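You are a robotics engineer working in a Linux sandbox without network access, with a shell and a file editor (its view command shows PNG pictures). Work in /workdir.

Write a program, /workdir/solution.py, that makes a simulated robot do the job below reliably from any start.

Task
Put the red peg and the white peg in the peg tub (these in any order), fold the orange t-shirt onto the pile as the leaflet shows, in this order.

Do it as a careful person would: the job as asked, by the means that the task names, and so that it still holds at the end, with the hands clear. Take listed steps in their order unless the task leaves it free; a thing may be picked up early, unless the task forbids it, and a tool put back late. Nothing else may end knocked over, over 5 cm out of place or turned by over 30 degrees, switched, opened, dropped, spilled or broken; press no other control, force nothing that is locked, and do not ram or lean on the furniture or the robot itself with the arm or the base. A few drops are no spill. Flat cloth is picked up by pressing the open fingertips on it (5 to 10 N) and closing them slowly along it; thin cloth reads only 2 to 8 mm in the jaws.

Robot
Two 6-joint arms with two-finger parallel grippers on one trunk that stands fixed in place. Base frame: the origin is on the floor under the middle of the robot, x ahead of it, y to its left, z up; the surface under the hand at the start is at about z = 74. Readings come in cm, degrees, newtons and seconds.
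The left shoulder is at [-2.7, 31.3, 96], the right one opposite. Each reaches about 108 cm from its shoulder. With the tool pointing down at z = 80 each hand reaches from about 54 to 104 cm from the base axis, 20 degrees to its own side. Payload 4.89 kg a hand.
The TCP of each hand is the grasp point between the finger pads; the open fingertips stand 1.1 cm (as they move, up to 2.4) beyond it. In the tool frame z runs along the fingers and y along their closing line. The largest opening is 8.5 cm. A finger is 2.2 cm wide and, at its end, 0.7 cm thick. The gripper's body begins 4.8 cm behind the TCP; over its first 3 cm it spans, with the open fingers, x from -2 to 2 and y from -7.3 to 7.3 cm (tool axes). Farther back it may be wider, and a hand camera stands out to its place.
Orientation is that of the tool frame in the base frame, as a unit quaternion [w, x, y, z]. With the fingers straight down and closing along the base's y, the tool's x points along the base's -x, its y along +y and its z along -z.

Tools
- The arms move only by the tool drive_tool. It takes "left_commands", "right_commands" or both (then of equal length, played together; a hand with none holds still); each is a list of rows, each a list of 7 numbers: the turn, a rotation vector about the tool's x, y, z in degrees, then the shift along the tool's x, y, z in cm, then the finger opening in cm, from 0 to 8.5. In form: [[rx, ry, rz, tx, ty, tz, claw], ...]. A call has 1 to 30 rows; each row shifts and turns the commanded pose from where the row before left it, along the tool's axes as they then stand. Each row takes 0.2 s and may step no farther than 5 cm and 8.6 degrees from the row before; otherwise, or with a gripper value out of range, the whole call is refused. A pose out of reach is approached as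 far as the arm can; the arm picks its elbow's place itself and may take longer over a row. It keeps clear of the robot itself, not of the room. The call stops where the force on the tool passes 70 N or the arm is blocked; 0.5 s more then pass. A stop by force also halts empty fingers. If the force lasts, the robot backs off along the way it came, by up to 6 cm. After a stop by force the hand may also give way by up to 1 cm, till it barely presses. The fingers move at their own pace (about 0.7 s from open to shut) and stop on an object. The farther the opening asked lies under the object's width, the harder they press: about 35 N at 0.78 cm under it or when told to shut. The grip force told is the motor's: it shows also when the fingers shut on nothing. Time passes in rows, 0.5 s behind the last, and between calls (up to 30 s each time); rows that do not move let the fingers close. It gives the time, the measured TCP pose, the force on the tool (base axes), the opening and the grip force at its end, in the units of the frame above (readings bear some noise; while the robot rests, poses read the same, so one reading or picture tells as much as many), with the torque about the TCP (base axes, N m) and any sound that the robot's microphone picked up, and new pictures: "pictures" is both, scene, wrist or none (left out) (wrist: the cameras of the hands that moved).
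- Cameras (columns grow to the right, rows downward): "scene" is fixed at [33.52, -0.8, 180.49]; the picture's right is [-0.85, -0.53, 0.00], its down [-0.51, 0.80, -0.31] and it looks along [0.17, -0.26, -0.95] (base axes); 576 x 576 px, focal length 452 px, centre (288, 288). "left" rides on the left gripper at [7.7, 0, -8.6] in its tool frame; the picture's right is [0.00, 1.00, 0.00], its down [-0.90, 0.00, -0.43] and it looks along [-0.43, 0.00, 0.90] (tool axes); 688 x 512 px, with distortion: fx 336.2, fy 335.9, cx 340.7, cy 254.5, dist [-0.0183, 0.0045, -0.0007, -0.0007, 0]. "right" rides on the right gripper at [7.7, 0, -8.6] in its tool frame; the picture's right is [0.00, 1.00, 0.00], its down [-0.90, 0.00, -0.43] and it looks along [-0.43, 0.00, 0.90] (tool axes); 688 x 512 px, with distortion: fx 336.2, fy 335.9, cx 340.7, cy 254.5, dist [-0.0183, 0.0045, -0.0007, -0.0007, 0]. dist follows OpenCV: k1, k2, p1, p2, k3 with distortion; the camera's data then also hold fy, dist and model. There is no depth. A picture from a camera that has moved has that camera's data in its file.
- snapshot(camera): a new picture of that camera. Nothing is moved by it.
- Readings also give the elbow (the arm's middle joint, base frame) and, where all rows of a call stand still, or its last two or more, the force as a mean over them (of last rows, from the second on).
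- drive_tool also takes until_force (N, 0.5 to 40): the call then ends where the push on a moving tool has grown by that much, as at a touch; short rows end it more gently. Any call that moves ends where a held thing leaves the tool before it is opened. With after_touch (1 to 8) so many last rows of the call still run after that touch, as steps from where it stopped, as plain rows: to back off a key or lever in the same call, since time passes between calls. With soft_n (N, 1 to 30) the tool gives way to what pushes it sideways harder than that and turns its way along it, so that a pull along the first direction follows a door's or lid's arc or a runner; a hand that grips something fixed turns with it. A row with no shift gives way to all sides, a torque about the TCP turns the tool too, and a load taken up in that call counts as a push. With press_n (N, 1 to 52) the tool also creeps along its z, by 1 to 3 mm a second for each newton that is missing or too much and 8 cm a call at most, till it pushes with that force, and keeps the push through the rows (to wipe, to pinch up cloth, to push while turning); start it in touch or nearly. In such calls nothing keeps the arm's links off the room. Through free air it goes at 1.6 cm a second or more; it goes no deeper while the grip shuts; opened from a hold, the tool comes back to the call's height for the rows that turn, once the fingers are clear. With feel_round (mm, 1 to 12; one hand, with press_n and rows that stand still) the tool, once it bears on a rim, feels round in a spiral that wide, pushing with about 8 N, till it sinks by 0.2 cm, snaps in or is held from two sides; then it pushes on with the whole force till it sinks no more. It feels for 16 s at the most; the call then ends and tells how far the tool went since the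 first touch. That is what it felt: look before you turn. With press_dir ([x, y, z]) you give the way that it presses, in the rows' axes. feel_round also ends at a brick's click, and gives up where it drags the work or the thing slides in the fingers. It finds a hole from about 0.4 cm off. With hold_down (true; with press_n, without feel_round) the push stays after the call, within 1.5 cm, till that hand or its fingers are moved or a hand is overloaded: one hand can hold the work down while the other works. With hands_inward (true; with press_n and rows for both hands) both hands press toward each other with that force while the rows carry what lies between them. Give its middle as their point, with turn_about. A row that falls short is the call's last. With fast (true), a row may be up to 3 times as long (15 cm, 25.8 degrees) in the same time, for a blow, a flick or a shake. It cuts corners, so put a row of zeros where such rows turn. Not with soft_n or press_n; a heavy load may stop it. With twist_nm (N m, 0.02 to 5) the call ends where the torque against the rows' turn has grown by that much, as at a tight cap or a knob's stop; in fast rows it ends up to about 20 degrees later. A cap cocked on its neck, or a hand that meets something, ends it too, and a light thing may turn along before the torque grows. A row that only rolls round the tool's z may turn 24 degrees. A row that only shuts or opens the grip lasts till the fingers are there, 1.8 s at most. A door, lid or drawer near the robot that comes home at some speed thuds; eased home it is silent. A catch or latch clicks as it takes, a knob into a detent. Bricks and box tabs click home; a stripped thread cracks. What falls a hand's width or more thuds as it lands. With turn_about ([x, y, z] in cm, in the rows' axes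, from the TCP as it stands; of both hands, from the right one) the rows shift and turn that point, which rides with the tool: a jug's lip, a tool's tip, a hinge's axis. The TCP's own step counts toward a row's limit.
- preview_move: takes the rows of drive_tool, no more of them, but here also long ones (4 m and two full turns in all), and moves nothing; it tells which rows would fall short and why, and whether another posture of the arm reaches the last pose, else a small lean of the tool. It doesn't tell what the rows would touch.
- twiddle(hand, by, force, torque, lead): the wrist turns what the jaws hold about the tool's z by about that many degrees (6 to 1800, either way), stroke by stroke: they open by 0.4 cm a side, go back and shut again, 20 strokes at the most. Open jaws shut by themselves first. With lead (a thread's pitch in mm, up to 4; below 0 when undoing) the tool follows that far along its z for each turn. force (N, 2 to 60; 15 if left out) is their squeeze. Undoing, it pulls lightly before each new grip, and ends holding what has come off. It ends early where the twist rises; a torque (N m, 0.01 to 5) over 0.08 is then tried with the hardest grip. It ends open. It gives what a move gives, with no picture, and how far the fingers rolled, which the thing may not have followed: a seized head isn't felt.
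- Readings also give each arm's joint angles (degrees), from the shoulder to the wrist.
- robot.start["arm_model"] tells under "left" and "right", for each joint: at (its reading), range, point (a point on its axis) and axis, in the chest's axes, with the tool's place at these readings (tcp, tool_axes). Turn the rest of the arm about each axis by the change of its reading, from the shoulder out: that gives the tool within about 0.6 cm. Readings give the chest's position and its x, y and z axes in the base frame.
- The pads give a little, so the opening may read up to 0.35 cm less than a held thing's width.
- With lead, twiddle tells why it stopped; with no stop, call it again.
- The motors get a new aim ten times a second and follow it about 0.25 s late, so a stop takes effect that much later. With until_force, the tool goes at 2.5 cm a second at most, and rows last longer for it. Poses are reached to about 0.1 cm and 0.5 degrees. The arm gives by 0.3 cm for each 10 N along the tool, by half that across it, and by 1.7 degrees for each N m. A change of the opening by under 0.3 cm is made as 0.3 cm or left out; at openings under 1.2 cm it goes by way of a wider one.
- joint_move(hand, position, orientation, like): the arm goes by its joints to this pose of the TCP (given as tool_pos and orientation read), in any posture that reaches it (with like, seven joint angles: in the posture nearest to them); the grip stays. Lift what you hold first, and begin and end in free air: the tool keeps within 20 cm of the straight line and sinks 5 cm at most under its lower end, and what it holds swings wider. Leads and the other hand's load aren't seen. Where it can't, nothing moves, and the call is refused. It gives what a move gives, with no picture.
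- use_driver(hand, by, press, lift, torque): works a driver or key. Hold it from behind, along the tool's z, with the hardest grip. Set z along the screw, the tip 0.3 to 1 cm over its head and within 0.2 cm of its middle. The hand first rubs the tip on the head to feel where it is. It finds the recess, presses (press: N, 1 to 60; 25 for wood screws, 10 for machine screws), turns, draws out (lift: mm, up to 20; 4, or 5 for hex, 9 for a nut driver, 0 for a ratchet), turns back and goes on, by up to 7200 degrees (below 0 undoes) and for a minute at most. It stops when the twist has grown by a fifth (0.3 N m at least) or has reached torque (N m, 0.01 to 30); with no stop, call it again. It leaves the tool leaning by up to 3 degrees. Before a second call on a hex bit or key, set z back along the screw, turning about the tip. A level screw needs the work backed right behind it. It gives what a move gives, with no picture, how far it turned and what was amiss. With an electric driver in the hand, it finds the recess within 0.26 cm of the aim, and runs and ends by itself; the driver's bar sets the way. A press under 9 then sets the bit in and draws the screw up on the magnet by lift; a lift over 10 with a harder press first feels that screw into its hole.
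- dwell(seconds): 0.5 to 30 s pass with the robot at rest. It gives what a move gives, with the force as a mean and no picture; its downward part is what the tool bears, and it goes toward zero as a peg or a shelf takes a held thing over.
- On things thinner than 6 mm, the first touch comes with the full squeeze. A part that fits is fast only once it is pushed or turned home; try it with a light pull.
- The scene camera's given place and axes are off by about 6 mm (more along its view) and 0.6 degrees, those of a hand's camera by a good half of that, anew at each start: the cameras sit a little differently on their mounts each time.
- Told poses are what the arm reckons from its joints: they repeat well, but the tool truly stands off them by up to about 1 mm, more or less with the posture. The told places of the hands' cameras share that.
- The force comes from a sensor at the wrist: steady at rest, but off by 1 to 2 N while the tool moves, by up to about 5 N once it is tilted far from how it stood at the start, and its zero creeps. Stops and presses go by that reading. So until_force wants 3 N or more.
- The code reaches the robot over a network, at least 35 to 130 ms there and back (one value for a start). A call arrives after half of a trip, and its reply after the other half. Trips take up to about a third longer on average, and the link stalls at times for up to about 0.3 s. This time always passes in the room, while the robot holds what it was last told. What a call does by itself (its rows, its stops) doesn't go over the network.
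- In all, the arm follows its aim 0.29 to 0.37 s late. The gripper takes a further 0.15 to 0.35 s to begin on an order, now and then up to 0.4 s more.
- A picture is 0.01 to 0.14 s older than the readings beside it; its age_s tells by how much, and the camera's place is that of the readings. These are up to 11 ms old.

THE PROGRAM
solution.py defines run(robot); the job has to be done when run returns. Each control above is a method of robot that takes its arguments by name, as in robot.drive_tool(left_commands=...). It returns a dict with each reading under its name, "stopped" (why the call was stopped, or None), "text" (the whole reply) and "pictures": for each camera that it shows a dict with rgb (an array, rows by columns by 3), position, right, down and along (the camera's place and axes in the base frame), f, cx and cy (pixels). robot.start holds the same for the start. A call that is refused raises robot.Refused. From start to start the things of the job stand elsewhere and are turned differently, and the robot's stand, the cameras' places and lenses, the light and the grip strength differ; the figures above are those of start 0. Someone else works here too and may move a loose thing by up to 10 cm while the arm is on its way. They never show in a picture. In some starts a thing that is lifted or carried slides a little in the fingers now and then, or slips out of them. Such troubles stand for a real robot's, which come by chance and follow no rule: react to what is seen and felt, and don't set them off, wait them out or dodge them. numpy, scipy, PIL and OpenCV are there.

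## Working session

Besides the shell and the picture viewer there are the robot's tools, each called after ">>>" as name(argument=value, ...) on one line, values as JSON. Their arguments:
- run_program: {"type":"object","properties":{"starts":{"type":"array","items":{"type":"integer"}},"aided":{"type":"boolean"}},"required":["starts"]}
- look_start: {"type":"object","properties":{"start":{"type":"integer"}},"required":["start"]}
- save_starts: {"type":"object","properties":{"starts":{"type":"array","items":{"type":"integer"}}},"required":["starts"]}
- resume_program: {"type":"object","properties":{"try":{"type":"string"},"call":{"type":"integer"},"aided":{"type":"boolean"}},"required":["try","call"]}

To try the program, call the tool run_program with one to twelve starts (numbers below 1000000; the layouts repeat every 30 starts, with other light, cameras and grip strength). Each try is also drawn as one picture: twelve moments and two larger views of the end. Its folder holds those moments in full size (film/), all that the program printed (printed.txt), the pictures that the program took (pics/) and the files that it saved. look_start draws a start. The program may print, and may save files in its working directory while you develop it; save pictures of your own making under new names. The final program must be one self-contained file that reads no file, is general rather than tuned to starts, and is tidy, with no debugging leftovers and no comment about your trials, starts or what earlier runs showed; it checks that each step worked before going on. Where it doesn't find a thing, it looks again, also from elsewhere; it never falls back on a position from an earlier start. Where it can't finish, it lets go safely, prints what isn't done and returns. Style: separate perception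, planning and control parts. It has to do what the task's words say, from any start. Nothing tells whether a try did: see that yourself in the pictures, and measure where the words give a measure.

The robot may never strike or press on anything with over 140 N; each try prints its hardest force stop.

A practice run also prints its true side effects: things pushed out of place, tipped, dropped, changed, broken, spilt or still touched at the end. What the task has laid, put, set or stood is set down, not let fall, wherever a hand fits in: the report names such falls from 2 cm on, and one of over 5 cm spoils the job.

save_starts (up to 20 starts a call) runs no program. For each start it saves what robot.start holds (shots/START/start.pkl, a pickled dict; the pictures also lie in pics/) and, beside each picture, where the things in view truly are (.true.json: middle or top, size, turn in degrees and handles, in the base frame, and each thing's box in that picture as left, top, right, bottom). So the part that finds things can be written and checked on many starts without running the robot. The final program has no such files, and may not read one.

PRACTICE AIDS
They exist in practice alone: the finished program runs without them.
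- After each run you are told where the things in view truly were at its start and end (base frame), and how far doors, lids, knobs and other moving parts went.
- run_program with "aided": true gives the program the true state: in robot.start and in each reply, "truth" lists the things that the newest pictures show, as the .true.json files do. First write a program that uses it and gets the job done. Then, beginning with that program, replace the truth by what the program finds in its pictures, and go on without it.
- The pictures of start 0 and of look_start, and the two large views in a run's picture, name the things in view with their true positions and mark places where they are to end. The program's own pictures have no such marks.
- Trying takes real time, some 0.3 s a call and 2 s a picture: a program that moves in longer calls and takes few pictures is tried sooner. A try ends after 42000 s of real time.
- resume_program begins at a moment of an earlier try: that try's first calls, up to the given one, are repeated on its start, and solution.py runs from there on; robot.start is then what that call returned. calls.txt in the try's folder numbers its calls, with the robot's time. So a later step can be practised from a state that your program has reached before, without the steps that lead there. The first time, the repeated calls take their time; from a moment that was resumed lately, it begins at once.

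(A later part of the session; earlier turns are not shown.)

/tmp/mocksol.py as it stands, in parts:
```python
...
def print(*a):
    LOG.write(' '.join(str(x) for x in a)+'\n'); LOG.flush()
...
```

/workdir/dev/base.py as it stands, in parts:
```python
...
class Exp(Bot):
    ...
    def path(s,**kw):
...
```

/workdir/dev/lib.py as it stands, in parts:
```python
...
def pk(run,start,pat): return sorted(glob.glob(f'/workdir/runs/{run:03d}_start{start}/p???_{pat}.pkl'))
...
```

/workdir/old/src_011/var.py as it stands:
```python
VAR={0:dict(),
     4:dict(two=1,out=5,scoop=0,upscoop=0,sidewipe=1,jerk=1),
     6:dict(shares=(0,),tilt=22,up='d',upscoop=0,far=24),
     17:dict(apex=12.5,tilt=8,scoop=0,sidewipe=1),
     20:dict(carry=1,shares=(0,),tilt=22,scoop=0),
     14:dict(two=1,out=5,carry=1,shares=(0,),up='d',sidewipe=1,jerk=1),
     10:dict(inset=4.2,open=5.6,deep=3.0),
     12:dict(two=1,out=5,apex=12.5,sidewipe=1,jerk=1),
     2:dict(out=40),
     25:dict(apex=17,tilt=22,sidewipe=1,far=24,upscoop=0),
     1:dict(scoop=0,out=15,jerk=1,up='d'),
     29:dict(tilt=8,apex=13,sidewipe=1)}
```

```bash
cd /workdir; cat src/40_control.py; cat src/50_job.py
```

```text
# ---------------------------------------------------------------- control: the hands

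# The rows of a pinch: the share of the tool's way that each makes, and the part of the opening that it leaves.
PINCH = [(0, 1.0)] * 3 + [(0.07, 0.75), (0.22, 0.5), (0.25, 0.25), (0.25, 0.0), (0.21, 0.0), (0, 0.0)]


class Hands:
    """Drives the arms through spots and takes pictures, in the work frame."""

    def __init__(self, robot):
        self.robot = robot
        self.reading = robot.start
        self.frame = Frame(np.zeros(2), 0.0)
        self.yaw = dict.fromkeys(HANDS, 0.0)
        self.opening = {hand: min(8.5, robot.start[hand + '_width']) for hand in HANDS}

    def set_frame(self, frame):
        self.yaw = {hand: yaw + self.frame.angle - frame.angle for hand, yaw in self.yaw.items()}
        self.frame = frame

    def pose(self, hand):
        w, x, y, z = self.reading[hand + '_orientation']
        turn = Rotation.from_euler('z', -self.frame.angle, degrees=True) * Rotation.from_quat([x, y, z, w])
        return self.frame.place(self.reading[hand + '_tool_pos']), turn.as_matrix()

    def spots(self, hands=HANDS):
        return {hand: spot_of(*self.pose(hand), self.yaw[hand]) for hand in hands}

    def width(self, hand):
        return self.reading[hand + '_width']

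    def steps(self, tracks, step, turn):
        """The tracks cut into steps that fit a row, the same number for each hand."""
        last, cut = self.spots(tracks), {hand: [] for hand in tracks}
        for goals in zip(*tracks.values()):
            for count in range(1, 200):
                lines = [np.linspace(last[hand], goal, count + 1) for hand, goal in zip(tracks, goals)]
                if all(np.linalg.norm(np.diff(p, axis=0), axis=1).max() <= step
                       and Rotation.from_matrix(t[:-1].transpose(0, 2, 1) @ t[1:]).magnitude().max() <= np.radians(turn)
                       for p, t in map(tool_poses, lines)):
                    break
            for hand, line in zip(tracks, lines):
                cut[hand] += list(line[1:])
                last[hand] = line[-1]
        return cut

    def rows(self, hand, spots, opening):
        position, turn = self.pose(hand)
        rows = []
        for p, t in zip(*tool_poses(np.array(spots))):
            spin = Rotation.from_matrix(turn.T @ t).as_rotvec(degrees=True)
            rows.append([*map(float, spin), *map(float, turn.T @ (p - position)), float(opening)])
            position, turn = p, t
        return rows

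    def can_follow(self, legs):
        """Whether the robot's own preview finds the legs in reach."""
        tracks = {hand: [spot] for hand, spot in self.spots().items()}
        for leg in legs.values():
            count = len(next(iter(leg.values())))
            for hand, track in tracks.items():
                track += list(leg[hand]) if hand in leg else track[-1:] * count
        chosen = np.unique(np.linspace(len(tracks['left']) - 1, 1, 30).round().astype(int))
        rows = {hand + '_commands': self.rows(hand, np.array(track)[chosen], self.opening[hand])
                for hand, track in tracks.items()}
        try:
            text = self.robot.preview_move(**rows)['text']
        except self.robot.Refused:
            return True
        shortfalls = re.findall(r'short by ([\d.]+) cm and ([\d.]+) degrees', text)
        return all(float(cm) < 0.8 and float(degrees) < 4 for cm, degrees in shortfalls)

    def drive(self, rows, **how):
        try:
            self.reading = self.robot.drive_tool(**{hand + '_commands': rows[hand] for hand in rows}, **how)
        except self.robot.Refused as refusal:
            raise Trouble(f'a move was refused: {refusal}') from None
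        for hand in rows:
            self.opening[hand] = rows[hand][-1][6]
        return self.reading['stopped']

    def follow(self, tracks, opening=None, step=4.9, rest=0, **how):
        """Goes through the spots. Tells whether it ended on a touch that was asked for."""
        cut = self.steps(tracks, *((14.9, 25.5) if how.get('fast') else (step, 8.5)))
        rows = {}
        for hand, spots in cut.items():
            spots += spots[-1:] * rest
            rows[hand] = self.rows(hand, spots, (opening or {}).get(hand, self.opening[hand]))
        count = len(next(iter(rows.values())))
        for first in range(0, count, 30):
            stopped = self.drive({hand: rows[hand][first:first + 30] for hand in rows}, **how)
            for hand, spots in cut.items():
                near = spots[(first + min(count, first + 30)) // 2 if stopped else min(count, first + 30) - 1]
                self.yaw[hand] = spot_of(*self.pose(hand), near[3])[3]
            if stopped and 'until_force' in how and 'as much as was asked' in stopped:
                return True
            if stopped:
                raise Trouble(f'a move was stopped: {stopped}')
        for hand, spot in self.spots(cut).items():
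            if np.linalg.norm((spot - cut[hand][-1])[:3]) > 2.0:
                raise Trouble(f'the {hand} hand fell short')
        return False

    def grip(self, openings):
        """Rows that only move the fingers; openings: hand: one opening for each row."""
        if self.drive({hand: [[0.0] * 6 + [float(w)] for w in openings[hand]] for hand in openings}):
            raise Trouble(f'the grip was stopped: {self.reading["stopped"]}')

    def pinch(self, holds):
        """Presses the open fingertips on the cloth and closes them along it. Tells whether each hand has some."""
        rows = {}
        for hand, hold in holds.items():
            slope = np.sin(np.radians(hold.tilt)) * UP
            way = -self.pose(hand)[1].T @ (np.append(hold.scoop * towards(hold.closing), 0) + slope) * hold.opening / 2
            rows[hand] = [[0.0] * 3 + list(map(float, way * share)) + [hold.opening * left] for share, left in PINCH]
        if self.drive(rows, press_n=7):
            raise Trouble(f'the pinch was stopped: {self.reading["stopped"]}')
        return all(self.width(hand) > 0.08 for hand in holds)

    def let_go(self, hands, opening, rise):
        self.grip({hand: [opening] * 2 for hand in hands})
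        self.follow({hand: [spot + [0, 0, rise, 0, 0, 0]] for hand, spot in self.spots(hands).items()})

    def retrace(self, legs):
        """Goes back to where the legs begin, from the spot of theirs that is nearest."""
        tracks = {hand: np.concatenate([leg[hand] for leg in legs]) for hand in legs[0]}
        off = sum(np.linalg.norm(tracks[hand][:, :3] - spot[:3], axis=1) for hand, spot in self.spots(tracks).items())
        self.follow({hand: track[max(0, off.argmin() - 1)::-1] for hand, track in tracks.items()}, step=3.5)

    def picture(self, camera):
        """A new picture, with its camera's place and axes in the work frame."""
        picture = dict(self.robot.snapshot(camera=camera)['pictures'][camera])
        picture.update({axis: self.frame.direction(picture[axis]) for axis in ('right', 'down', 'along')},
                       position=self.frame.place(picture['position']), on_hand=camera in HANDS)
        return picture


# ---------------------------------------------------------------- control: the job

# The gap between the arms and how far outward an idle one rests, tried in this order.
CAUTION = ((2.5, 40), (4.0, 15), (5.5, 65))
LEAFLET = Box(Frame(np.array([70., 25.]), 0), np.array([15., 32.]), 27)
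PACE = {'lift': {}, 'back': {'step': 3, 'rest': 4}, 'swing': {'fast': True}, 'lay': {'step': 3.5},
        'wipe': {'step': 1.5}}


class Job:
    def __init__(self, robot):
        self.hands = Hands(robot)
        self.arms = {hand: Arm(hand, self.hands.frame) for hand in HANDS}
        self.boxes = {}
        self.pile_place = self.place = self.middle = None

    # ---- moving and looking

    def checked(self, search, legs_of):
        """What search finds with the least caution that the robot's preview accepts, else the first it finds."""
        first = None
        for gap, outward in CAUTION:
            found = search(Router(self.arms, list(self.boxes.values()), gap, outward), self.hands.spots())
            if found and self.hands.can_follow(legs_of(found)):
                return found
            first = first or found
            if not first and outward == CAUTION[1][1]:
                break
        return first

    def go(self, goals):
        """Takes the empty hands to goals, or to rest. Tells whether there was a way."""
        legs = self.checked(lambda router, start: router.travel(start, goals), lambda legs: legs)
        if legs:
            self.hands.follow(legs['travel'], opening=dict.fromkeys(goals, 8.5))
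        return bool(legs)

    def approach(self, moves):
        """Plans the best of the moves and takes the hands over its holds."""
        moves = list(moves)
        plan = self.checked(lambda router, start: router.best_plan(start, moves), lambda plan: plan.legs)
        if plan is None:
            raise Trouble('it is out of reach')
        self.hands.follow(plan.legs['travel'], opening={hand: hold.opening for hand, hold in plan.move.holds.items()})
        return plan

    def view(self, centre, radius, height, hands=HANDS):
        """A picture of a disc by a hand's camera, or None."""
        hands = sorted(hands, key=lambda hand: self.arms[hand].distance(centre))
        for hand, spot in Router(self.arms, [], *CAUTION[0]).viewpoints(hands, np.asarray(centre), radius, height):
            if self.go({hand: spot}):
                return self.hands.picture(hand)
        return None

    def look(self, name, find, centre, radius, height=0.0, hands=HANDS):
        """What find makes of a picture of a disc; failing that, of pictures from farther off and from either side."""
        for wider, eyes in ((0, hands), (6, hands[:1]), (6, hands[-1:]), (14, hands)):
            picture = self.view(centre, radius + wider, height, eyes)
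            found = None if picture is None else find(picture)
            if found is not None:
                return found
        raise Trouble(f'the {name} was not found')

    @staticmethod
    def repeat(name, look, done, act, tries):
        """Looks and acts in turn till the step is seen to be done, or so many times; gives what was seen last."""
        TAG[0] = name
        seen = look()
        for _ in range(tries):
            if done(seen):
                break
            try:
                act(seen)
            except Trouble as trouble:
                print(f'{name}: {trouble}')
            seen = look()
        return seen

    def until(self, name, look, done, act, tries):
        """The same for a step without which the job can't go on."""
        seen = self.repeat(name, look, done, act, tries)
        if not done(seen):
            raise Trouble(f'{name} did not work')
        return seen

    # ---- the table

    def set_frame(self, inner):
        """Works from now on in a frame that is given in the present one."""
        frame = Frame(self.hands.frame.outer(inner.origin), self.hands.frame.angle + inner.angle)
        self.pile_place = inner.local(self.pile_place)
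        self.place = self.place._replace(frame=Frame(inner.local(self.place.frame.origin), 0))
        self.hands.set_frame(frame)
        self.arms = {hand: Arm(hand, frame) for hand in HANDS}

    def survey(self):
        for outward in (40, 65, 15):
            self.go({hand: arm.rest(outward) for hand, arm in self.arms.items()})
            layout = find_layout(self.hands.picture('scene'))
            if layout:
                break
        else:
            raise Trouble('the pile and the shirt were not found')
        self.pile_place, heap, frame = layout
        self.place = Place(Frame(heap, 0), 20, 0.8)
        self.set_frame(frame)
        self.boxes = {'leaflet': LEAFLET, 'heap': Box(self.place.frame, np.array([3.5, 3.5]), 10)}
        about = self.pile_place[0] + np.array([-4.5, 4.5])
        self.set_frame(self.look('edge of the table',
                                 lambda picture: table_frame(picture, self.pile_place, 0, 4, about), (8, 5), 26))
        self.see_pile()

    def see_pile(self):
        pile = self.look('pile', lambda picture: find_pile(picture, self.pile_place), self.pile_place, 16, PILE_HEIGHT)
        self.boxes['pile'], self.pile_place = pile, pile.frame.origin
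        return pile

    def see_tub(self):
        """The tub, and the colours of the pegs that are in it."""
        def find(picture):
            tub = find_tub(picture, near)
            return tub and (tub, [colour for colour in PEGS if peg_in_tub(picture, colour, tub)])

        if 'tub' in self.boxes:
            near = self.boxes['tub'].frame.origin
        else:
            near = self.pile_place + [22, 0]
            near = self.look('tub', find, near, 22, TUB_HEIGHT)[0].frame.origin
        self.boxes['tub'], pegs = self.look('tub', find, near, 11, TUB_HEIGHT)
        return self.boxes['tub'], pegs

    # ---- the pegs

    def see_peg(self, colour):
        """A peg's frame and the height of what it lies on: the pile or, if it has left that, the table."""
        pile, tub = self.boxes['pile'], self.boxes['tub']
        round_pile = [pile.frame.outer(place) for place in ((16, 0), (0, 14), (0, -14), (16, 16), (16, -16))]
        for centre, radius in [(pile.frame.origin, 13), *((place, 15) for place in round_pile), (pile.frame.origin, 18)]:
            picture = self.view(centre, radius, PILE_HEIGHT)
            for floor in (PILE_HEIGHT, 0.0) if picture else ():
                peg = find_peg(picture, colour, centre, radius, floor)
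                if peg and (pile.distance(peg.origin) == 0) == (floor > 0) and tub.distance(peg.origin) > 0:
                    return peg, floor
        raise Trouble(f'the {colour} peg was not found')

    def move_peg(self, colour, tub):
        peg, floor = self.see_peg(colour)
        plan = self.approach(peg_moves(peg, floor, tub, PEGS[colour]))
        (hand,), legs = plan.move.holds, plan.legs
        opening = PEG_OPENING
        try:
            self.hands.follow(legs['down'], until_force=5)
            there = find_peg(self.hands.picture(hand), colour, peg.origin, 1.5, floor, peg.angle + np.array([-8, 0, 8]))
            if there is None or self.hands.spots()[hand][2] > floor + 1.0:
                raise Trouble('the peg is not between the fingers')
            self.hands.grip({hand: [0.8] * 3})
            if not 1.1 < self.hands.width(hand) < 2.3:
                raise Trouble('the fingers did not get the peg')
            self.carry_peg(hand, legs, tub)
            opening = self.hands.width(hand) + 0.9
        finally:
            self.hands.let_go([hand], opening, 9)

    def carry_peg(self, hand, legs, tub):
        """Lowers the peg into the tub; if the tub isn't there any more, back to where it was taken."""
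        self.hands.follow(legs['carry'])
        shift = tub_shift(self.hands.picture(hand), tub)
        if shift is None or np.linalg.norm(shift) < 2:
            self.hands.follow(legs['lower'], until_force=5)
            if self.hands.spots()[hand][2] < 2.8:
                return
        self.hands.follow({hand: legs['carry'][hand][::-1]})
        self.hands.follow(legs['down'], until_force=5)
        raise Trouble('the way into the tub is not free')

    def stow_pegs(self):
        def move_next(seen):
            tub, stowed = seen
            self.move_peg(next(colour for colour in PEGS if colour not in stowed), tub)

        self.until('stowing the pegs', self.see_tub, lambda seen: len(seen[1]) == len(PEGS), move_next, 9)

    # ---- the shirt

    def see_shirt(self, hands=HANDS):
        """The points that the shirt covers."""
        frame, radius, height = self.place
        return self.look('shirt', lambda picture: find_shirt(picture, frame.origin, height), frame.origin, radius,
                         height, hands)

    def measure(self, straight, guide=None):
        return Outline(self.see_shirt(), self.place.frame.angle, straight, guide)

    def handle(self, moves):
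        """Pinches the cloth, does the best of the moves and lets go; after trouble, where it took hold."""
        plan = self.approach(moves)
        holds, legs = plan.move.holds, {name: leg for name, leg in plan.legs.items() if name != 'travel'}
        self.hands.follow(legs['down'], step=3.1)
        try:
            if not self.hands.pinch(holds):
                raise Trouble('the fingers did not get the cloth')
            for name in plan.move.legs:
                if name == 'spread':
                    self.spread(legs)
                else:
                    if name == 'wipe':
                        self.hands.grip({hand: [2.5] * 2 for hand in holds})
                    self.hands.follow(legs[name], **PACE[name])
            self.place = plan.move.result
        except Trouble:
            self.hands.retrace(list(legs.values()))
            raise
        finally:
            self.hands.let_go(holds, 3.6, 7)

    def spread(self, legs):
        """Parts the hands till the cloth is taut, and makes them keep a little less than that span."""
        self.hands.follow(legs['spread'], until_force=3.5)
        spots = self.hands.spots()
        more = min(2.0, spots['left'][1] - spots['right'][1] - 1 - SLEEVE_SPAN)
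        legs['lay'] = {hand: legs['lay'][hand] + [0, SIDE[hand] * more / 2, 0, 0, 0, 0] for hand in HANDS}

    def open_heap(self):
        def see():
            if 'heap' not in self.boxes:
                return self.see_shirt()
            return common(*(self.see_shirt((hand,)) for hand in HANDS))

        def lift(points):
            self.boxes['heap'] = replace(self.boxes.get('heap', heap), frame=Frame(points.mean(0), 0))
            self.handle([*sleeve_moves(points, self.middle),
                         *(replace(move, penalty=60) for move in fetch_moves(points, self.middle))])
            del self.boxes['heap']

        heap = self.boxes['heap']
        self.until('spreading the sleeves', see, lambda points: np.ptp(points[:, 1]) > 35, lift, 4)
        self.boxes.pop('heap', None)

    def lay_flat(self):
        def is_flat(points):
            try:
                return Outline(points, 0, 22.5).lies_open()
            except Trouble:
                return False

        reach = min(arm.distance((36, self.middle + 10)) for arm in self.arms.values())
        hem = np.interp(reach, [100, 108], [3.5, 2.2])
        points = self.until('laying the shirt flat', self.see_shirt, is_flat,
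                            lambda points: self.handle(hem_moves(points, self.middle, hem)), 3)
        return Outline(points, 0, 22.5)

    def fold_side(self, side, half_width, body, guide, pull=0.0):
        """Folds one side in, going by the other side, which lies so far to the left of the middle line."""
        def see():
            return self.measure(22.5, guide)

        self.until('folding a side in', see, lambda shirt: not flap_places(shirt, side, half_width),
                   lambda shirt: self.handle(side_moves(shirt, side, half_width, body, pull)), 4)
        return self.repeat('tucking a side in', see, lambda shirt: bulge(shirt, side, half_width)[1] < V.get('bulge', MOST_BULGE),
                           lambda shirt: self.handle(tuck_moves(shirt, side, half_width)), 2)

    def fold_sides(self, shirt):
        """The right side first; if the left one is out of reach of both hands, the shirt is drawn over in that fold."""
        half_width, body = self.boxes['pile'].half[1] - 0.25, shirt.width / 2
        router = Router(self.arms, list(self.boxes.values()), *CAUTION[0])
        plan = router.best_plan(self.hands.spots(), side_moves(shirt, 1, half_width, body, 0, alone=False))
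        room = shirt.frame.origin[1] - half_width - self.left_of_things() - V.get('gap', 2.5)
        pull = room if room > 3 and (plan is None or plan.cost > 30 or V.get('pull')) else 0
        shirt = self.fold_side(-1, half_width, body, body, pull)
        folded = np.nanmedian(shirt.edge(-1, np.arange(3, 22.5)))
        self.fold_side(1, np.clip(2 * half_width - folded, half_width - 0.9, half_width + 0.4), body, -folded)

    def left_of_things(self):
        return max(self.boxes['pile'].corners[:, 1].max(), self.boxes['tub'].corners[:, 1].max() - 1.8)

    def fold_hem(self):
        pile = self.boxes['pile']
        length, goal = 2 * pile.half[0] - V.get('short', 0.7), pile.frame.origin[0] - pile.half[0] + 1
        self.until('folding the hem up', lambda: self.measure(35), lambda shirt: shirt.length < length + 5,
                   lambda shirt: self.handle(hem_up_moves(shirt, length, goal)), 3)

    def see_packet(self):
        """The outline of the folded shirt, and whether it lies face up."""
        frame, radius, height = self.place
        points, face_up = self.look('shirt', lambda picture: find_packet(picture, frame.origin, height), frame.origin,
                                    radius, height)
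        return Outline(points, frame.angle, 19), face_up

    def stack(self):
        pile = self.see_pile()
        self.until('turning the shirt over', self.see_packet, lambda seen: seen[1],
                   lambda seen: self.handle(turn_moves(seen[0], pile)), 3)
        packet = self.repeat('squaring the shirt', lambda: self.see_packet()[0], lambda packet: misfit(packet, pile) < V.get('misfit', 1.8),
                             lambda packet: self.handle(shift_moves(packet, pile)), V.get('shifts', 2))
        if faults(packet, pile):
            raise Trouble('the shirt is folded, but ' + ' and '.join(faults(packet, pile)))

    def fold_shirt(self):
        self.see_pile()
        self.middle = max(self.left_of_things() + 24.8, self.arms['left'].base[1] - V.get('mid', 64))
        self.open_heap()
        self.fold_sides(self.lay_flat())
        self.fold_hem()
        self.stack()


PEGS = {'white': -1, 'red': 1}


def run(robot):
    job = Job(robot)
    to_do = {'put the pegs in the tub': job.stow_pegs, 'fold the shirt onto the pile': job.fold_shirt}
    try:
        job.survey()
        for name, step in list(to_do.items()):
            step()
            del to_do[name]
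    except Trouble as trouble:
        print(f'Not done: {"; ".join(to_do)} ({trouble}).')
    try:
        job.go({})
    except Trouble as trouble:
        print(f'The hands could not be drawn back ({trouble}).')
```

```bash
cd /workdir; ls dev; cat dev/instr.py; cat dev/var.py; cat dev/mk.sh; cat dev/lib.py
```

```text
arm.py
base.py
chain.py
chain2.py
col.py
e1.py
e2.py
e3.py
e4.py
e5.py
e6.py
ed.py
instr.py
layouts.pkl
layouts.py
lib.py
mk.sh
mock0.py
mock1.py
mock2.py
mockall.sh
ortho.py
py
sheet.py
t_layout.py
var.py


# ---- dev only
import time, pickle, traceback
LOG=open('log.txt','w'); T0=time.time()
def print(*a):
    LOG.write(' '.join(str(x) for x in a)+'\n'); LOG.flush()
def r1(x): return np.round(np.array(x,float),1).tolist()
_drive=Hands.drive
def drive(s,rows,**how):
    st=_drive(s,rows,**how); S=s.spots(rows)
    print(f"  t={s.reading['time']:.1f} real={time.time()-T0:.0f} n={len(next(iter(rows.values())))} {how or ''} {'STOP '+str(st) if st else ''}",*[f"{h[0]}:{r1(S[h])} w={s.width(h)} F={s.reading[h+'_wrist_force']}" for h in rows])
    if 'short' in s.reading.get('text',''): print('   TEXT',s.reading['text'][:400])
    return st
Hands.drive=drive
NPIC=[0]; TRUTH={}; TAG=['survey']; V={}
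SHORT={'stowing the pegs':'peg','spreading the sleeves':'s1','laying the shirt flat':'s2','folding a side in':'s3','folding the hem up':'s4','turning the shirt over':'s5','tucking a side in':'s3t','squaring the shirt':'s6'}
def picture(s,camera,name=''):
    r=s.robot.snapshot(camera=camera); p=dict(r['pictures'][camera])
    p.update({axis:s.frame.direction(p[axis]) for axis in ('right','down','along')},position=s.frame.place(p['position']),on_hand=camera in HANDS)
    tr={}
    for o in r.get('truth') or []:
        d={k:(s.frame.place(v) if k in('centre','neck','top') else [s.frame.place(c) for c in v] if k.endswith('corners') else v-s.frame.angle if k=='yaw' else v) for k,v in o.items()}
        n=o['name']
        if 'centre' not in o: n+=' top'
        elif n.startswith('folded'): n='pile' if o['centre'][2]>76 else 'pile0'
        tr[n]=d
    TRUTH.update(tr); NPIC[0]+=1; name=SHORT.get(TAG[0],TAG[0])+name; print('   picture',NPIC[0],name,camera)
    if 'orange t-shirt' in tr and name[0]=='s' and name!='survey': print('   truth',name,{k:(r1(v) if k!='lies_open' else v) for k,v in tr['orange t-shirt'].items() if k not in('name','box')})
    if not MOCK: pickle.dump(dict(p,truth=tr,frame=(s.frame.origin,s.frame.angle),time=r.get('time'),spots=s.spots()),open(f'p{NPIC[0]:03d}_{name}_{camera}.pkl','wb'))
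    return p
Hands.picture=picture; MOCK=[]
def hook(cls,name):
    def deco(f):
        old=getattr(cls,name); setattr(cls,name,lambda s,*a,**k:f(old,s,*a,**k))
    return deco
@hook(Hands,'can_follow')
def _(old,s,legs):
    pm=s.robot.preview_move; said=[]
    class R:
        Refused=s.robot.Refused
        def preview_move(_,**k):
            try: r=pm(**k)
            except R.Refused as e: print('   PREVIEW refused',e); raise
            if 'every row is in reach' not in r['text']: print('   PREVIEW',r['text'][:700])
            return r
    robot,s.robot=s.robot,R()
    try: return old(s,legs)
    finally: s.robot=robot
@hook(Router,'best_plan')
def _(old,s,start,moves):
    t=time.time(); p=old(s,start,moves)
    print('   plan',SHORT.get(TAG[0],TAG[0]),s.gap,*(('cost',round(p.cost,1),'pen',round(p.move.penalty,1),{h[0]:r1([*k.point,k.closing]) for h,k in p.move.holds.items()}) if p else ('NONE',)),f'{time.time()-t:.1f}s'); LAST[0]=p or LAST[0]; return p
LAST=[None]
@hook(Job,'approach')
def _(old,s,moves):
    p=old(s,moves); LAST[0]=p
    if MOCK: MOCK[0].planned(p,s)
    return p
@hook(Hands,'pinch')
def _(old,s,hands):
    if V.get('pics',1) and not MOCK:
        for h in hands: s.picture(h,'x0')
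    ok=old(s,hands)
    if V.get('pics',1) and not MOCK:
        for h in hands: s.picture(h,'x1')
    return ok
@hook(Hands,'let_go')
def _(old,s,hands,opening,rise):
    if V.get('pics',1) and not MOCK and TAG[0][:4]!='stow':
        for h in hands: s.picture(h,'x2')
    old(s,hands,opening,rise)
    if MOCK: MOCK[0].done(LAST[0],s)
@hook(Hands,'follow')
def _(old,s,tracks,*a,**k):
    if not MOCK and LAST[0] and TAG[0][:4] in ('turn','fold') and tracks is LAST[0].legs.get('lay') and (TAG[0][:4]=='turn' and V.get('film',1) or TAG[0]=='folding the hem up' and V.get('film4',1)):
        n=len(next(iter(tracks.values()))); cuts=[0,*([n-7,n-4,n-1] if TAG[0][:4]=='turn' else [n-4]),n]
        for i,j in zip(cuts,cuts[1:]):
            if j>i: r=old(s,{h:t[i:j] for h,t in tracks.items()},*a,**k)
            if j<n:
                for c in ('scene',*list(tracks)[:1]): s.picture(c,'hang')
        return r
    r=old(s,tracks,*a,**k)
    if not MOCK and LAST[0] and tracks is LAST[0].legs.get('swing'): s.picture('scene','swing'); s.picture('left','swing')
    return r
@hook(Job,'measure')
def _(old,s,*a,**k):
    o=old(s,*a,**k); r,l=extents(o.points,0,np.arange(2,o.length-1,4.))
    print('MEAS',SHORT.get(TAG[0],TAG[0]),r1(o.frame.origin),round(o.frame.angle,1),'len',r1(o.length),'\n     left',r1(l),'\n     right',r1(r)); return o
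@hook(Job,'see_packet')
def _(old,s):
    o,up=old(s); P=s.boxes['pile']; st=np.arange(2,o.length-1,4.)
    print('MEAS',SHORT.get(TAG[0],TAG[0]),'up',up,'off',r1(P.frame.local(o.middle.origin)),round(o.frame.angle-P.frame.angle,1),'len',r1(o.length),'misfit',r1(misfit(o,P)),faults(o,P) if up else '','\n     left',r1(o.edge(1,st)),'\n     right',r1(-o.edge(-1,st))); return o,up
@hook(Job,'see_pile')
def _(old,s):
    p=old(s); print('PILE',r1(p.frame.origin),r1(p.frame.angle),r1(2*p.half),'true',*([r1(TRUTH['pile']['centre']),r1(wrap(TRUTH['pile']['yaw']+90,180))] if 'pile' in TRUTH else [])); return p
@hook(Job,'see_peg')
def _(old,s,c):
    p,f=old(s,c); T=TRUTH.get(c+' peg'); print('PEG',c,r1(p.origin),r1(p.angle),f,'true',*([r1(T['centre']),r1(T['yaw'])] if T else [])); return p,f
@hook(Job,'survey')
def _(old,s):
    old(s); k=min(LAY,key=lambda k:np.linalg.norm(s.hands.frame.outer(s.place.frame.origin)-LAY[k][3])+np.linalg.norm(s.hands.frame.outer(s.pile_place)-LAY[k][4]))
    V.update(VAR.get(k,{})); print('LAYOUT',k,V,'frame',r1(s.hands.frame.angle),'arms',[r1(a.base[:2]) for a in s.arms.values()])
_run=run
def run(robot):
    try: _run(robot)
    except Exception: print(traceback.format_exc())
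    print('END')
@hook(Router,'plan')
def _(old,s,start,move):
    p=old(s,start,move)
    if V.get('verbose'): print('      try',SHORT.get(TAG[0],TAG[0]),round(move.penalty,1),{h[0]:r1([*k.point,k.closing]) for h,k in move.holds.items()},p and round(p.cost,1))
    return p
@hook(Router,'plan')
def _(old,s,start,move):
    p=old(s,start,move)
    if V.get('why')==SHORT.get(TAG[0]) and p is None:
        legs=s.refined(move)
        for hand,hold in move.holds.items():
            keys=[hold.key(hold.hover,.5),hold.key(0,30)]+[k for l in legs.values() for k in l[hand]]
            for q in (90,-90):
                b=s.arms[hand].bearing(hold.point); y=b+wrap(hold.closing+q-b)
                print('        why',round(move.penalty,1),hand,round(y),[len(s.options(hand,k,y+k.turn).spots) for k in keys])
    return p
LW=dict(side=-1,gap=5,pre=-1.3)
VAR={2:dict(LW),
     18:dict(LW,first='hem',over=(2.5,1.0)),
     25:dict(LW,places=[6,10,0,3],upscoop=0),
     9:dict(LW,tilt=8),
     1:dict(),
     29:dict(),
     7:dict(upscoop=0),
     20:dict(),
     0:dict(),
     17:dict(),
     13:dict(misfit=0.5,shifts=1),
     14:dict(misfit=0.5,shifts=1,beyond=-1.5)}
cd /workdir
python3 -c "
import pickle
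L=pickle.load(open('dev/layouts.pkl','rb'))
print('LAY=',{k:(float(v['th']),round(float(v['a0']),1),round(float(v['b0']),1),v['T']['orange t-shirt']['centre'][:2],v['T']['pile']['centre'][:2],v['T']['pile']['yaw']) for k,v in L.items()})" > /tmp/lay.py
cat src/[1-5]*.py dev/instr.py /tmp/lay.py dev/var.py "$@" > ${OUT:-solution.py}
import sys,pickle,glob,os,numpy as np,cv2
sys.path.insert(0,'/workdir/dev')
src=''.join(open(f).read() for f in sorted(glob.glob('/workdir/src/[1-3]*.py')))
exec(compile(src,'src','exec'))
def load(f): return pickle.load(open(f,'rb'))
def pk(run,start,pat): return sorted(glob.glob(f'/workdir/runs/{run:03d}_start{start}/p???_{pat}.pkl'))
def top(f,centre=None,half=30,h=.4,px=8,truth=True):
    "ortho picture, a up, b left"
    p=load(f); T=p.get('truth',{}).get('orange t-shirt')
    if centre is None: centre=(23,25)
    global PIXEL; old=PIXEL; PIXEL=1/px
    v=TopView(dict(p,on_hand=False),centre,half,h); PIXEL=old
    im=np.uint8(np.clip(v.rgb*v.seen[...,None],0,1)*255).copy()
    P=lambda q:(int((centre[1]+half-q[1])*px),int((centre[0]+half-q[0])*px))
    for k in range(-100,150,10):
        x,y=P((k,k)); cv2.line(im,(x,0),(x,5),(255,255,255)); cv2.line(im,(0,y),(5,y),(255,255,255))
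        cv2.putText(im,str(k),(6,y+4),0,.3,(255,255,255)); cv2.putText(im,str(k),(x-6,14),0,.3,(255,255,255))
    if T and truth:
        for c,col in zip(T['own_corners']+[T['neck']],[(255,0,255),(0,0,255),(0,160,0),(0,255,255),(255,255,255)]): cv2.circle(im,P(c),2,col,-1)
    return im
def label(im,t):
    im=im.copy(); cv2.putText(im,t,(3,im.shape[0]-5),0,.45,(0,0,0),3); cv2.putText(im,t,(3,im.shape[0]-5),0,.45,(255,255,0),1); return im
def sheet(ims,cols,out='/tmp/s.png',size=None):
    if size: ims=[cv2.resize(i,size,interpolation=cv2.INTER_AREA) for i in ims]
    H,W=max(i.shape[0] for i in ims),max(i.shape[1] for i in ims); rows=-(-len(ims)//cols); S=np.zeros((rows*H,cols*W,3),np.uint8)
    for k,i in enumerate(ims): S[k//cols*H:k//cols*H+i.shape[0],k%cols*W:k%cols*W+i.shape[1]]=i
    cv2.imwrite(out,S[...,::-1])
def name(f): return f.split('_start')[1].split('/')[0]+' '+os.path.basename(f)[1:-4]
def starts(run): return sorted(int(d.split('start')[1]) for d in glob.glob(f'/workdir/runs/{run:03d}_start*'))
def stage(run,pat,cols=4,S=None,**k): sheet([label(top(f,**k),name(f)) for s in S or starts(run) for f in pk(run,s,pat)],cols)
def raw(files,cols=4,size=(430,320),crop=None):
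    ims=[]
    for f in files:
        im=load(f)['rgb']
        if crop: im=im[crop[1]:crop[3],crop[0]:crop[2]]
        ims.append(label(cv2.resize(im,size,interpolation=cv2.INTER_AREA),name(f)))
    sheet(ims,cols)
def story(run,S,pats=('s1_*','s2_*','s3_*','s4_*','spin_*','s5_*'),px=3,cols=None,half=33,centre=(21,15),out='/tmp/s.png'):
    "one row per start: every overview picture in which the shirt has changed"
    rows=[]
    for s in S:
        fs=sorted(f for p in pats for f in pk(run,s,p)); row=[]; last=None
        for f in fs:
            p=load(f); T=p['truth'].get('orange t-shirt')
            if T is None: continue
            key=np.round(np.array(T['own_corners']),0)
            if last is not None and np.abs(key-last).max()<1.5: row.pop()
            last=key; row.append(label(top(f,centre=centre,half=half,px=px,h=.5 if T['centre'][2]<3 else 5),name(f).replace('_left','').replace('_right','')))
        rows.append(row)
    n=cols or max(map(len,rows)); ims=[]
    for r in rows: ims+=r+[np.zeros_like(rows[0][0])]*(-len(r)%n)
    sheet(ims,n,out)
```

```bash
cd /workdir; python3 -c "
import importlib.util as u
for m in ('mujoco','numba','torch','jax','scipy','cv2'): print(m, bool(u.find_spec(m)))"; nproc; ls runs | tr '\n' ' '; du -sh runs
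```

```text
mujoco True
numba False
torch False
jax False
scipy True
cv2 True
2
003_start4 004_start22 004_start28 004_start4 004_start6 005_start0 005_start14 005_start16 005_start17 005_start19 005_start20 005_start22 005_start24 005_start28 005_start4 005_start6 005_start8 006_start10 006_start15 006_start5 007_start10 007_start15 007_start5 008_start0 008_start12 008_start14 008_start16 008_start17 008_start19 008_start22 008_start24 008_start28 008_start4 008_start6 008_start8 009_start0 009_start12 009_start14 009_start16 009_start17 009_start19 009_start22 009_start24 009_start28 009_start4 009_start6 009_start8 010_start0 010_start1 010_start10 010_start12 010_start13 010_start17 010_start2 010_start20 010_start25 010_start29 010_start4 010_start6 012_start120 012_start121 012_start122 012_start124 012_start126 012_start130 012_start132 012_start134 012_start137 012_start140 012_start145 012_start149 013_start150 013_start151 013_start152 013_start157 013_start159 013_start163 013_start164 013_start167 013_start168 013_start170 013_start175 013_start179 5.4G	runs
```

```bash
cd /workdir; cat > /tmp/a.py <<'E'
from lib import *
fs=[]
for run,s in ((12,124),(13,179),(13,163),(13,151)):
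    f=pk(run,s,'s5_*')+pk(run,s,'s6_*')
    print(run,s,[os.path.basename(x) for x in sorted(f)], [os.path.basename(x) for x in pk(run,s,'s5hang*')])
E
dev/py /tmp/a.py; ls runs/013_start179
```

```text
12 124 ['p061_s5_left.pkl', 'p074_s5_right.pkl'] ['p066_s5hang_scene.pkl', 'p067_s5hang_left.pkl', 'p068_s5hang_scene.pkl', 'p069_s5hang_left.pkl', 'p070_s5hang_scene.pkl', 'p071_s5hang_left.pkl']
13 179 ['p078_s5_left.pkl', 'p091_s5_right.pkl', 'p092_s6_right.pkl', 'p099_s6_right.pkl', 'p106_s6_right.pkl'] ['p083_s5hang_scene.pkl', 'p084_s5hang_left.pkl', 'p085_s5hang_scene.pkl', 'p086_s5hang_left.pkl', 'p087_s5hang_scene.pkl', 'p088_s5hang_left.pkl']
13 163 ['p063_s5_right.pkl', 'p076_s5_right.pkl', 'p077_s6_right.pkl', 'p081_s6_right.pkl'] ['p068_s5hang_scene.pkl', 'p069_s5hang_left.pkl', 'p070_s5hang_scene.pkl', 'p071_s5hang_left.pkl', 'p072_s5hang_scene.pkl', 'p073_s5hang_left.pkl']
13 151 ['p064_s5_left.pkl', 'p077_s5_right.pkl', 'p078_s6_right.pkl', 'p085_s6_right.pkl', 'p092_s6_right.pkl'] ['p069_s5hang_scene.pkl', 'p070_s5hang_left.pkl', 'p071_s5hang_scene.pkl', 'p072_s5hang_left.pkl', 'p073_s5hang_scene.pkl', 'p074_s5hang_left.pkl']
calls.txt
film
film.png
log.txt
p001_survey_scene.pkl
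p002_survey_left.pkl
p003_survey_right.pkl
p004_peg_right.pkl
p005_peg_right.pkl
p006_peg_right.pkl
p007_peg_right.pkl
p008_peg_right.pkl
p009_peg_right.pkl
p010_peg_right.pkl
p011_peg_right.pkl
p012_peg_right.pkl
p013_peg_right.pkl
p014_peg_right.pkl
p015_s1_left.pkl
p016_s1_right.pkl
p017_s1x0_left.pkl
p018_s1x0_right.pkl
p019_s1x1_left.pkl
p020_s1x1_right.pkl
p021_s1x2_left.pkl
p022_s1x2_right.pkl
p023_s1_left.pkl
p024_s2_left.pkl
p025_s2x0_left.pkl
p026_s2x0_right.pkl
p027_s2x1_left.pkl
p028_s2x1_right.pkl
p029_s2x2_left.pkl
p030_s2x2_right.pkl
p031_s2_left.pkl
p032_s2x0_left.pkl
p033_s2x0_right.pkl
p034_s2x1_left.pkl
p035_s2x1_right.pkl
p036_s2swing_scene.pkl
p037_s2swing_left.pkl
p038_s2x2_left.pkl
p039_s2x2_right.pkl
p040_s2_left.pkl
p041_s3_left.pkl
p042_s3x0_right.pkl
p043_s3x0_left.pkl
p044_s3x1_right.pkl
p045_s3x1_left.pkl
p046_s3x2_right.pkl
p047_s3x2_left.pkl
p048_s3_right.pkl
p049_s3t_right.pkl
p050_s3tx0_left.pkl
p051_s3tx1_left.pkl
p052_s3tx2_left.pkl
p053_s3t_left.pkl
p054_s3_left.pkl
p055_s3x0_left.pkl
p056_s3x0_right.pkl
p057_s3x1_left.pkl
p058_s3x1_right.pkl
p059_s3x2_left.pkl
p060_s3x2_right.pkl
p061_s3_right.pkl
p062_s3t_right.pkl
p063_s3tx0_left.pkl
p064_s3tx1_left.pkl
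p065_s3tx2_left.pkl
p066_s3t_left.pkl
p067_s4_left.pkl
p068_s4x0_left.pkl
p069_s4x0_right.pkl
p070_s4x1_left.pkl
p071_s4x1_right.pkl
p072_s4hang_scene.pkl
p073_s4hang_left.pkl
p074_s4x2_left.pkl
p075_s4x2_right.pkl
p076_s4_left.pkl
p077_s4_right.pkl
p078_s5_left.pkl
p079_s5x0_left.pkl
p080_s5x0_right.pkl
p081_s5x1_left.pkl
p082_s5x1_right.pkl
p083_s5hang_scene.pkl
p084_s5hang_left.pkl
p085_s5hang_scene.pkl
p086_s5hang_left.pkl
p087_s5hang_scene.pkl
p088_s5hang_left.pkl
p089_s5x2_left.pkl
p090_s5x2_right.pkl
p091_s5_right.pkl
p092_s6_right.pkl
p093_s6x0_left.pkl
p094_s6x0_right.pkl
p095_s6x1_left.pkl
p096_s6x1_right.pkl
p097_s6x2_left.pkl
p098_s6x2_right.pkl
p099_s6_right.pkl
p100_s6x0_left.pkl
p101_s6x0_right.pkl
p102_s6x1_left.pkl
p103_s6x1_right.pkl
p104_s6x2_left.pkl
p105_s6x2_right.pkl
p106_s6_right.pkl
pics
printed.txt
solution.py
```

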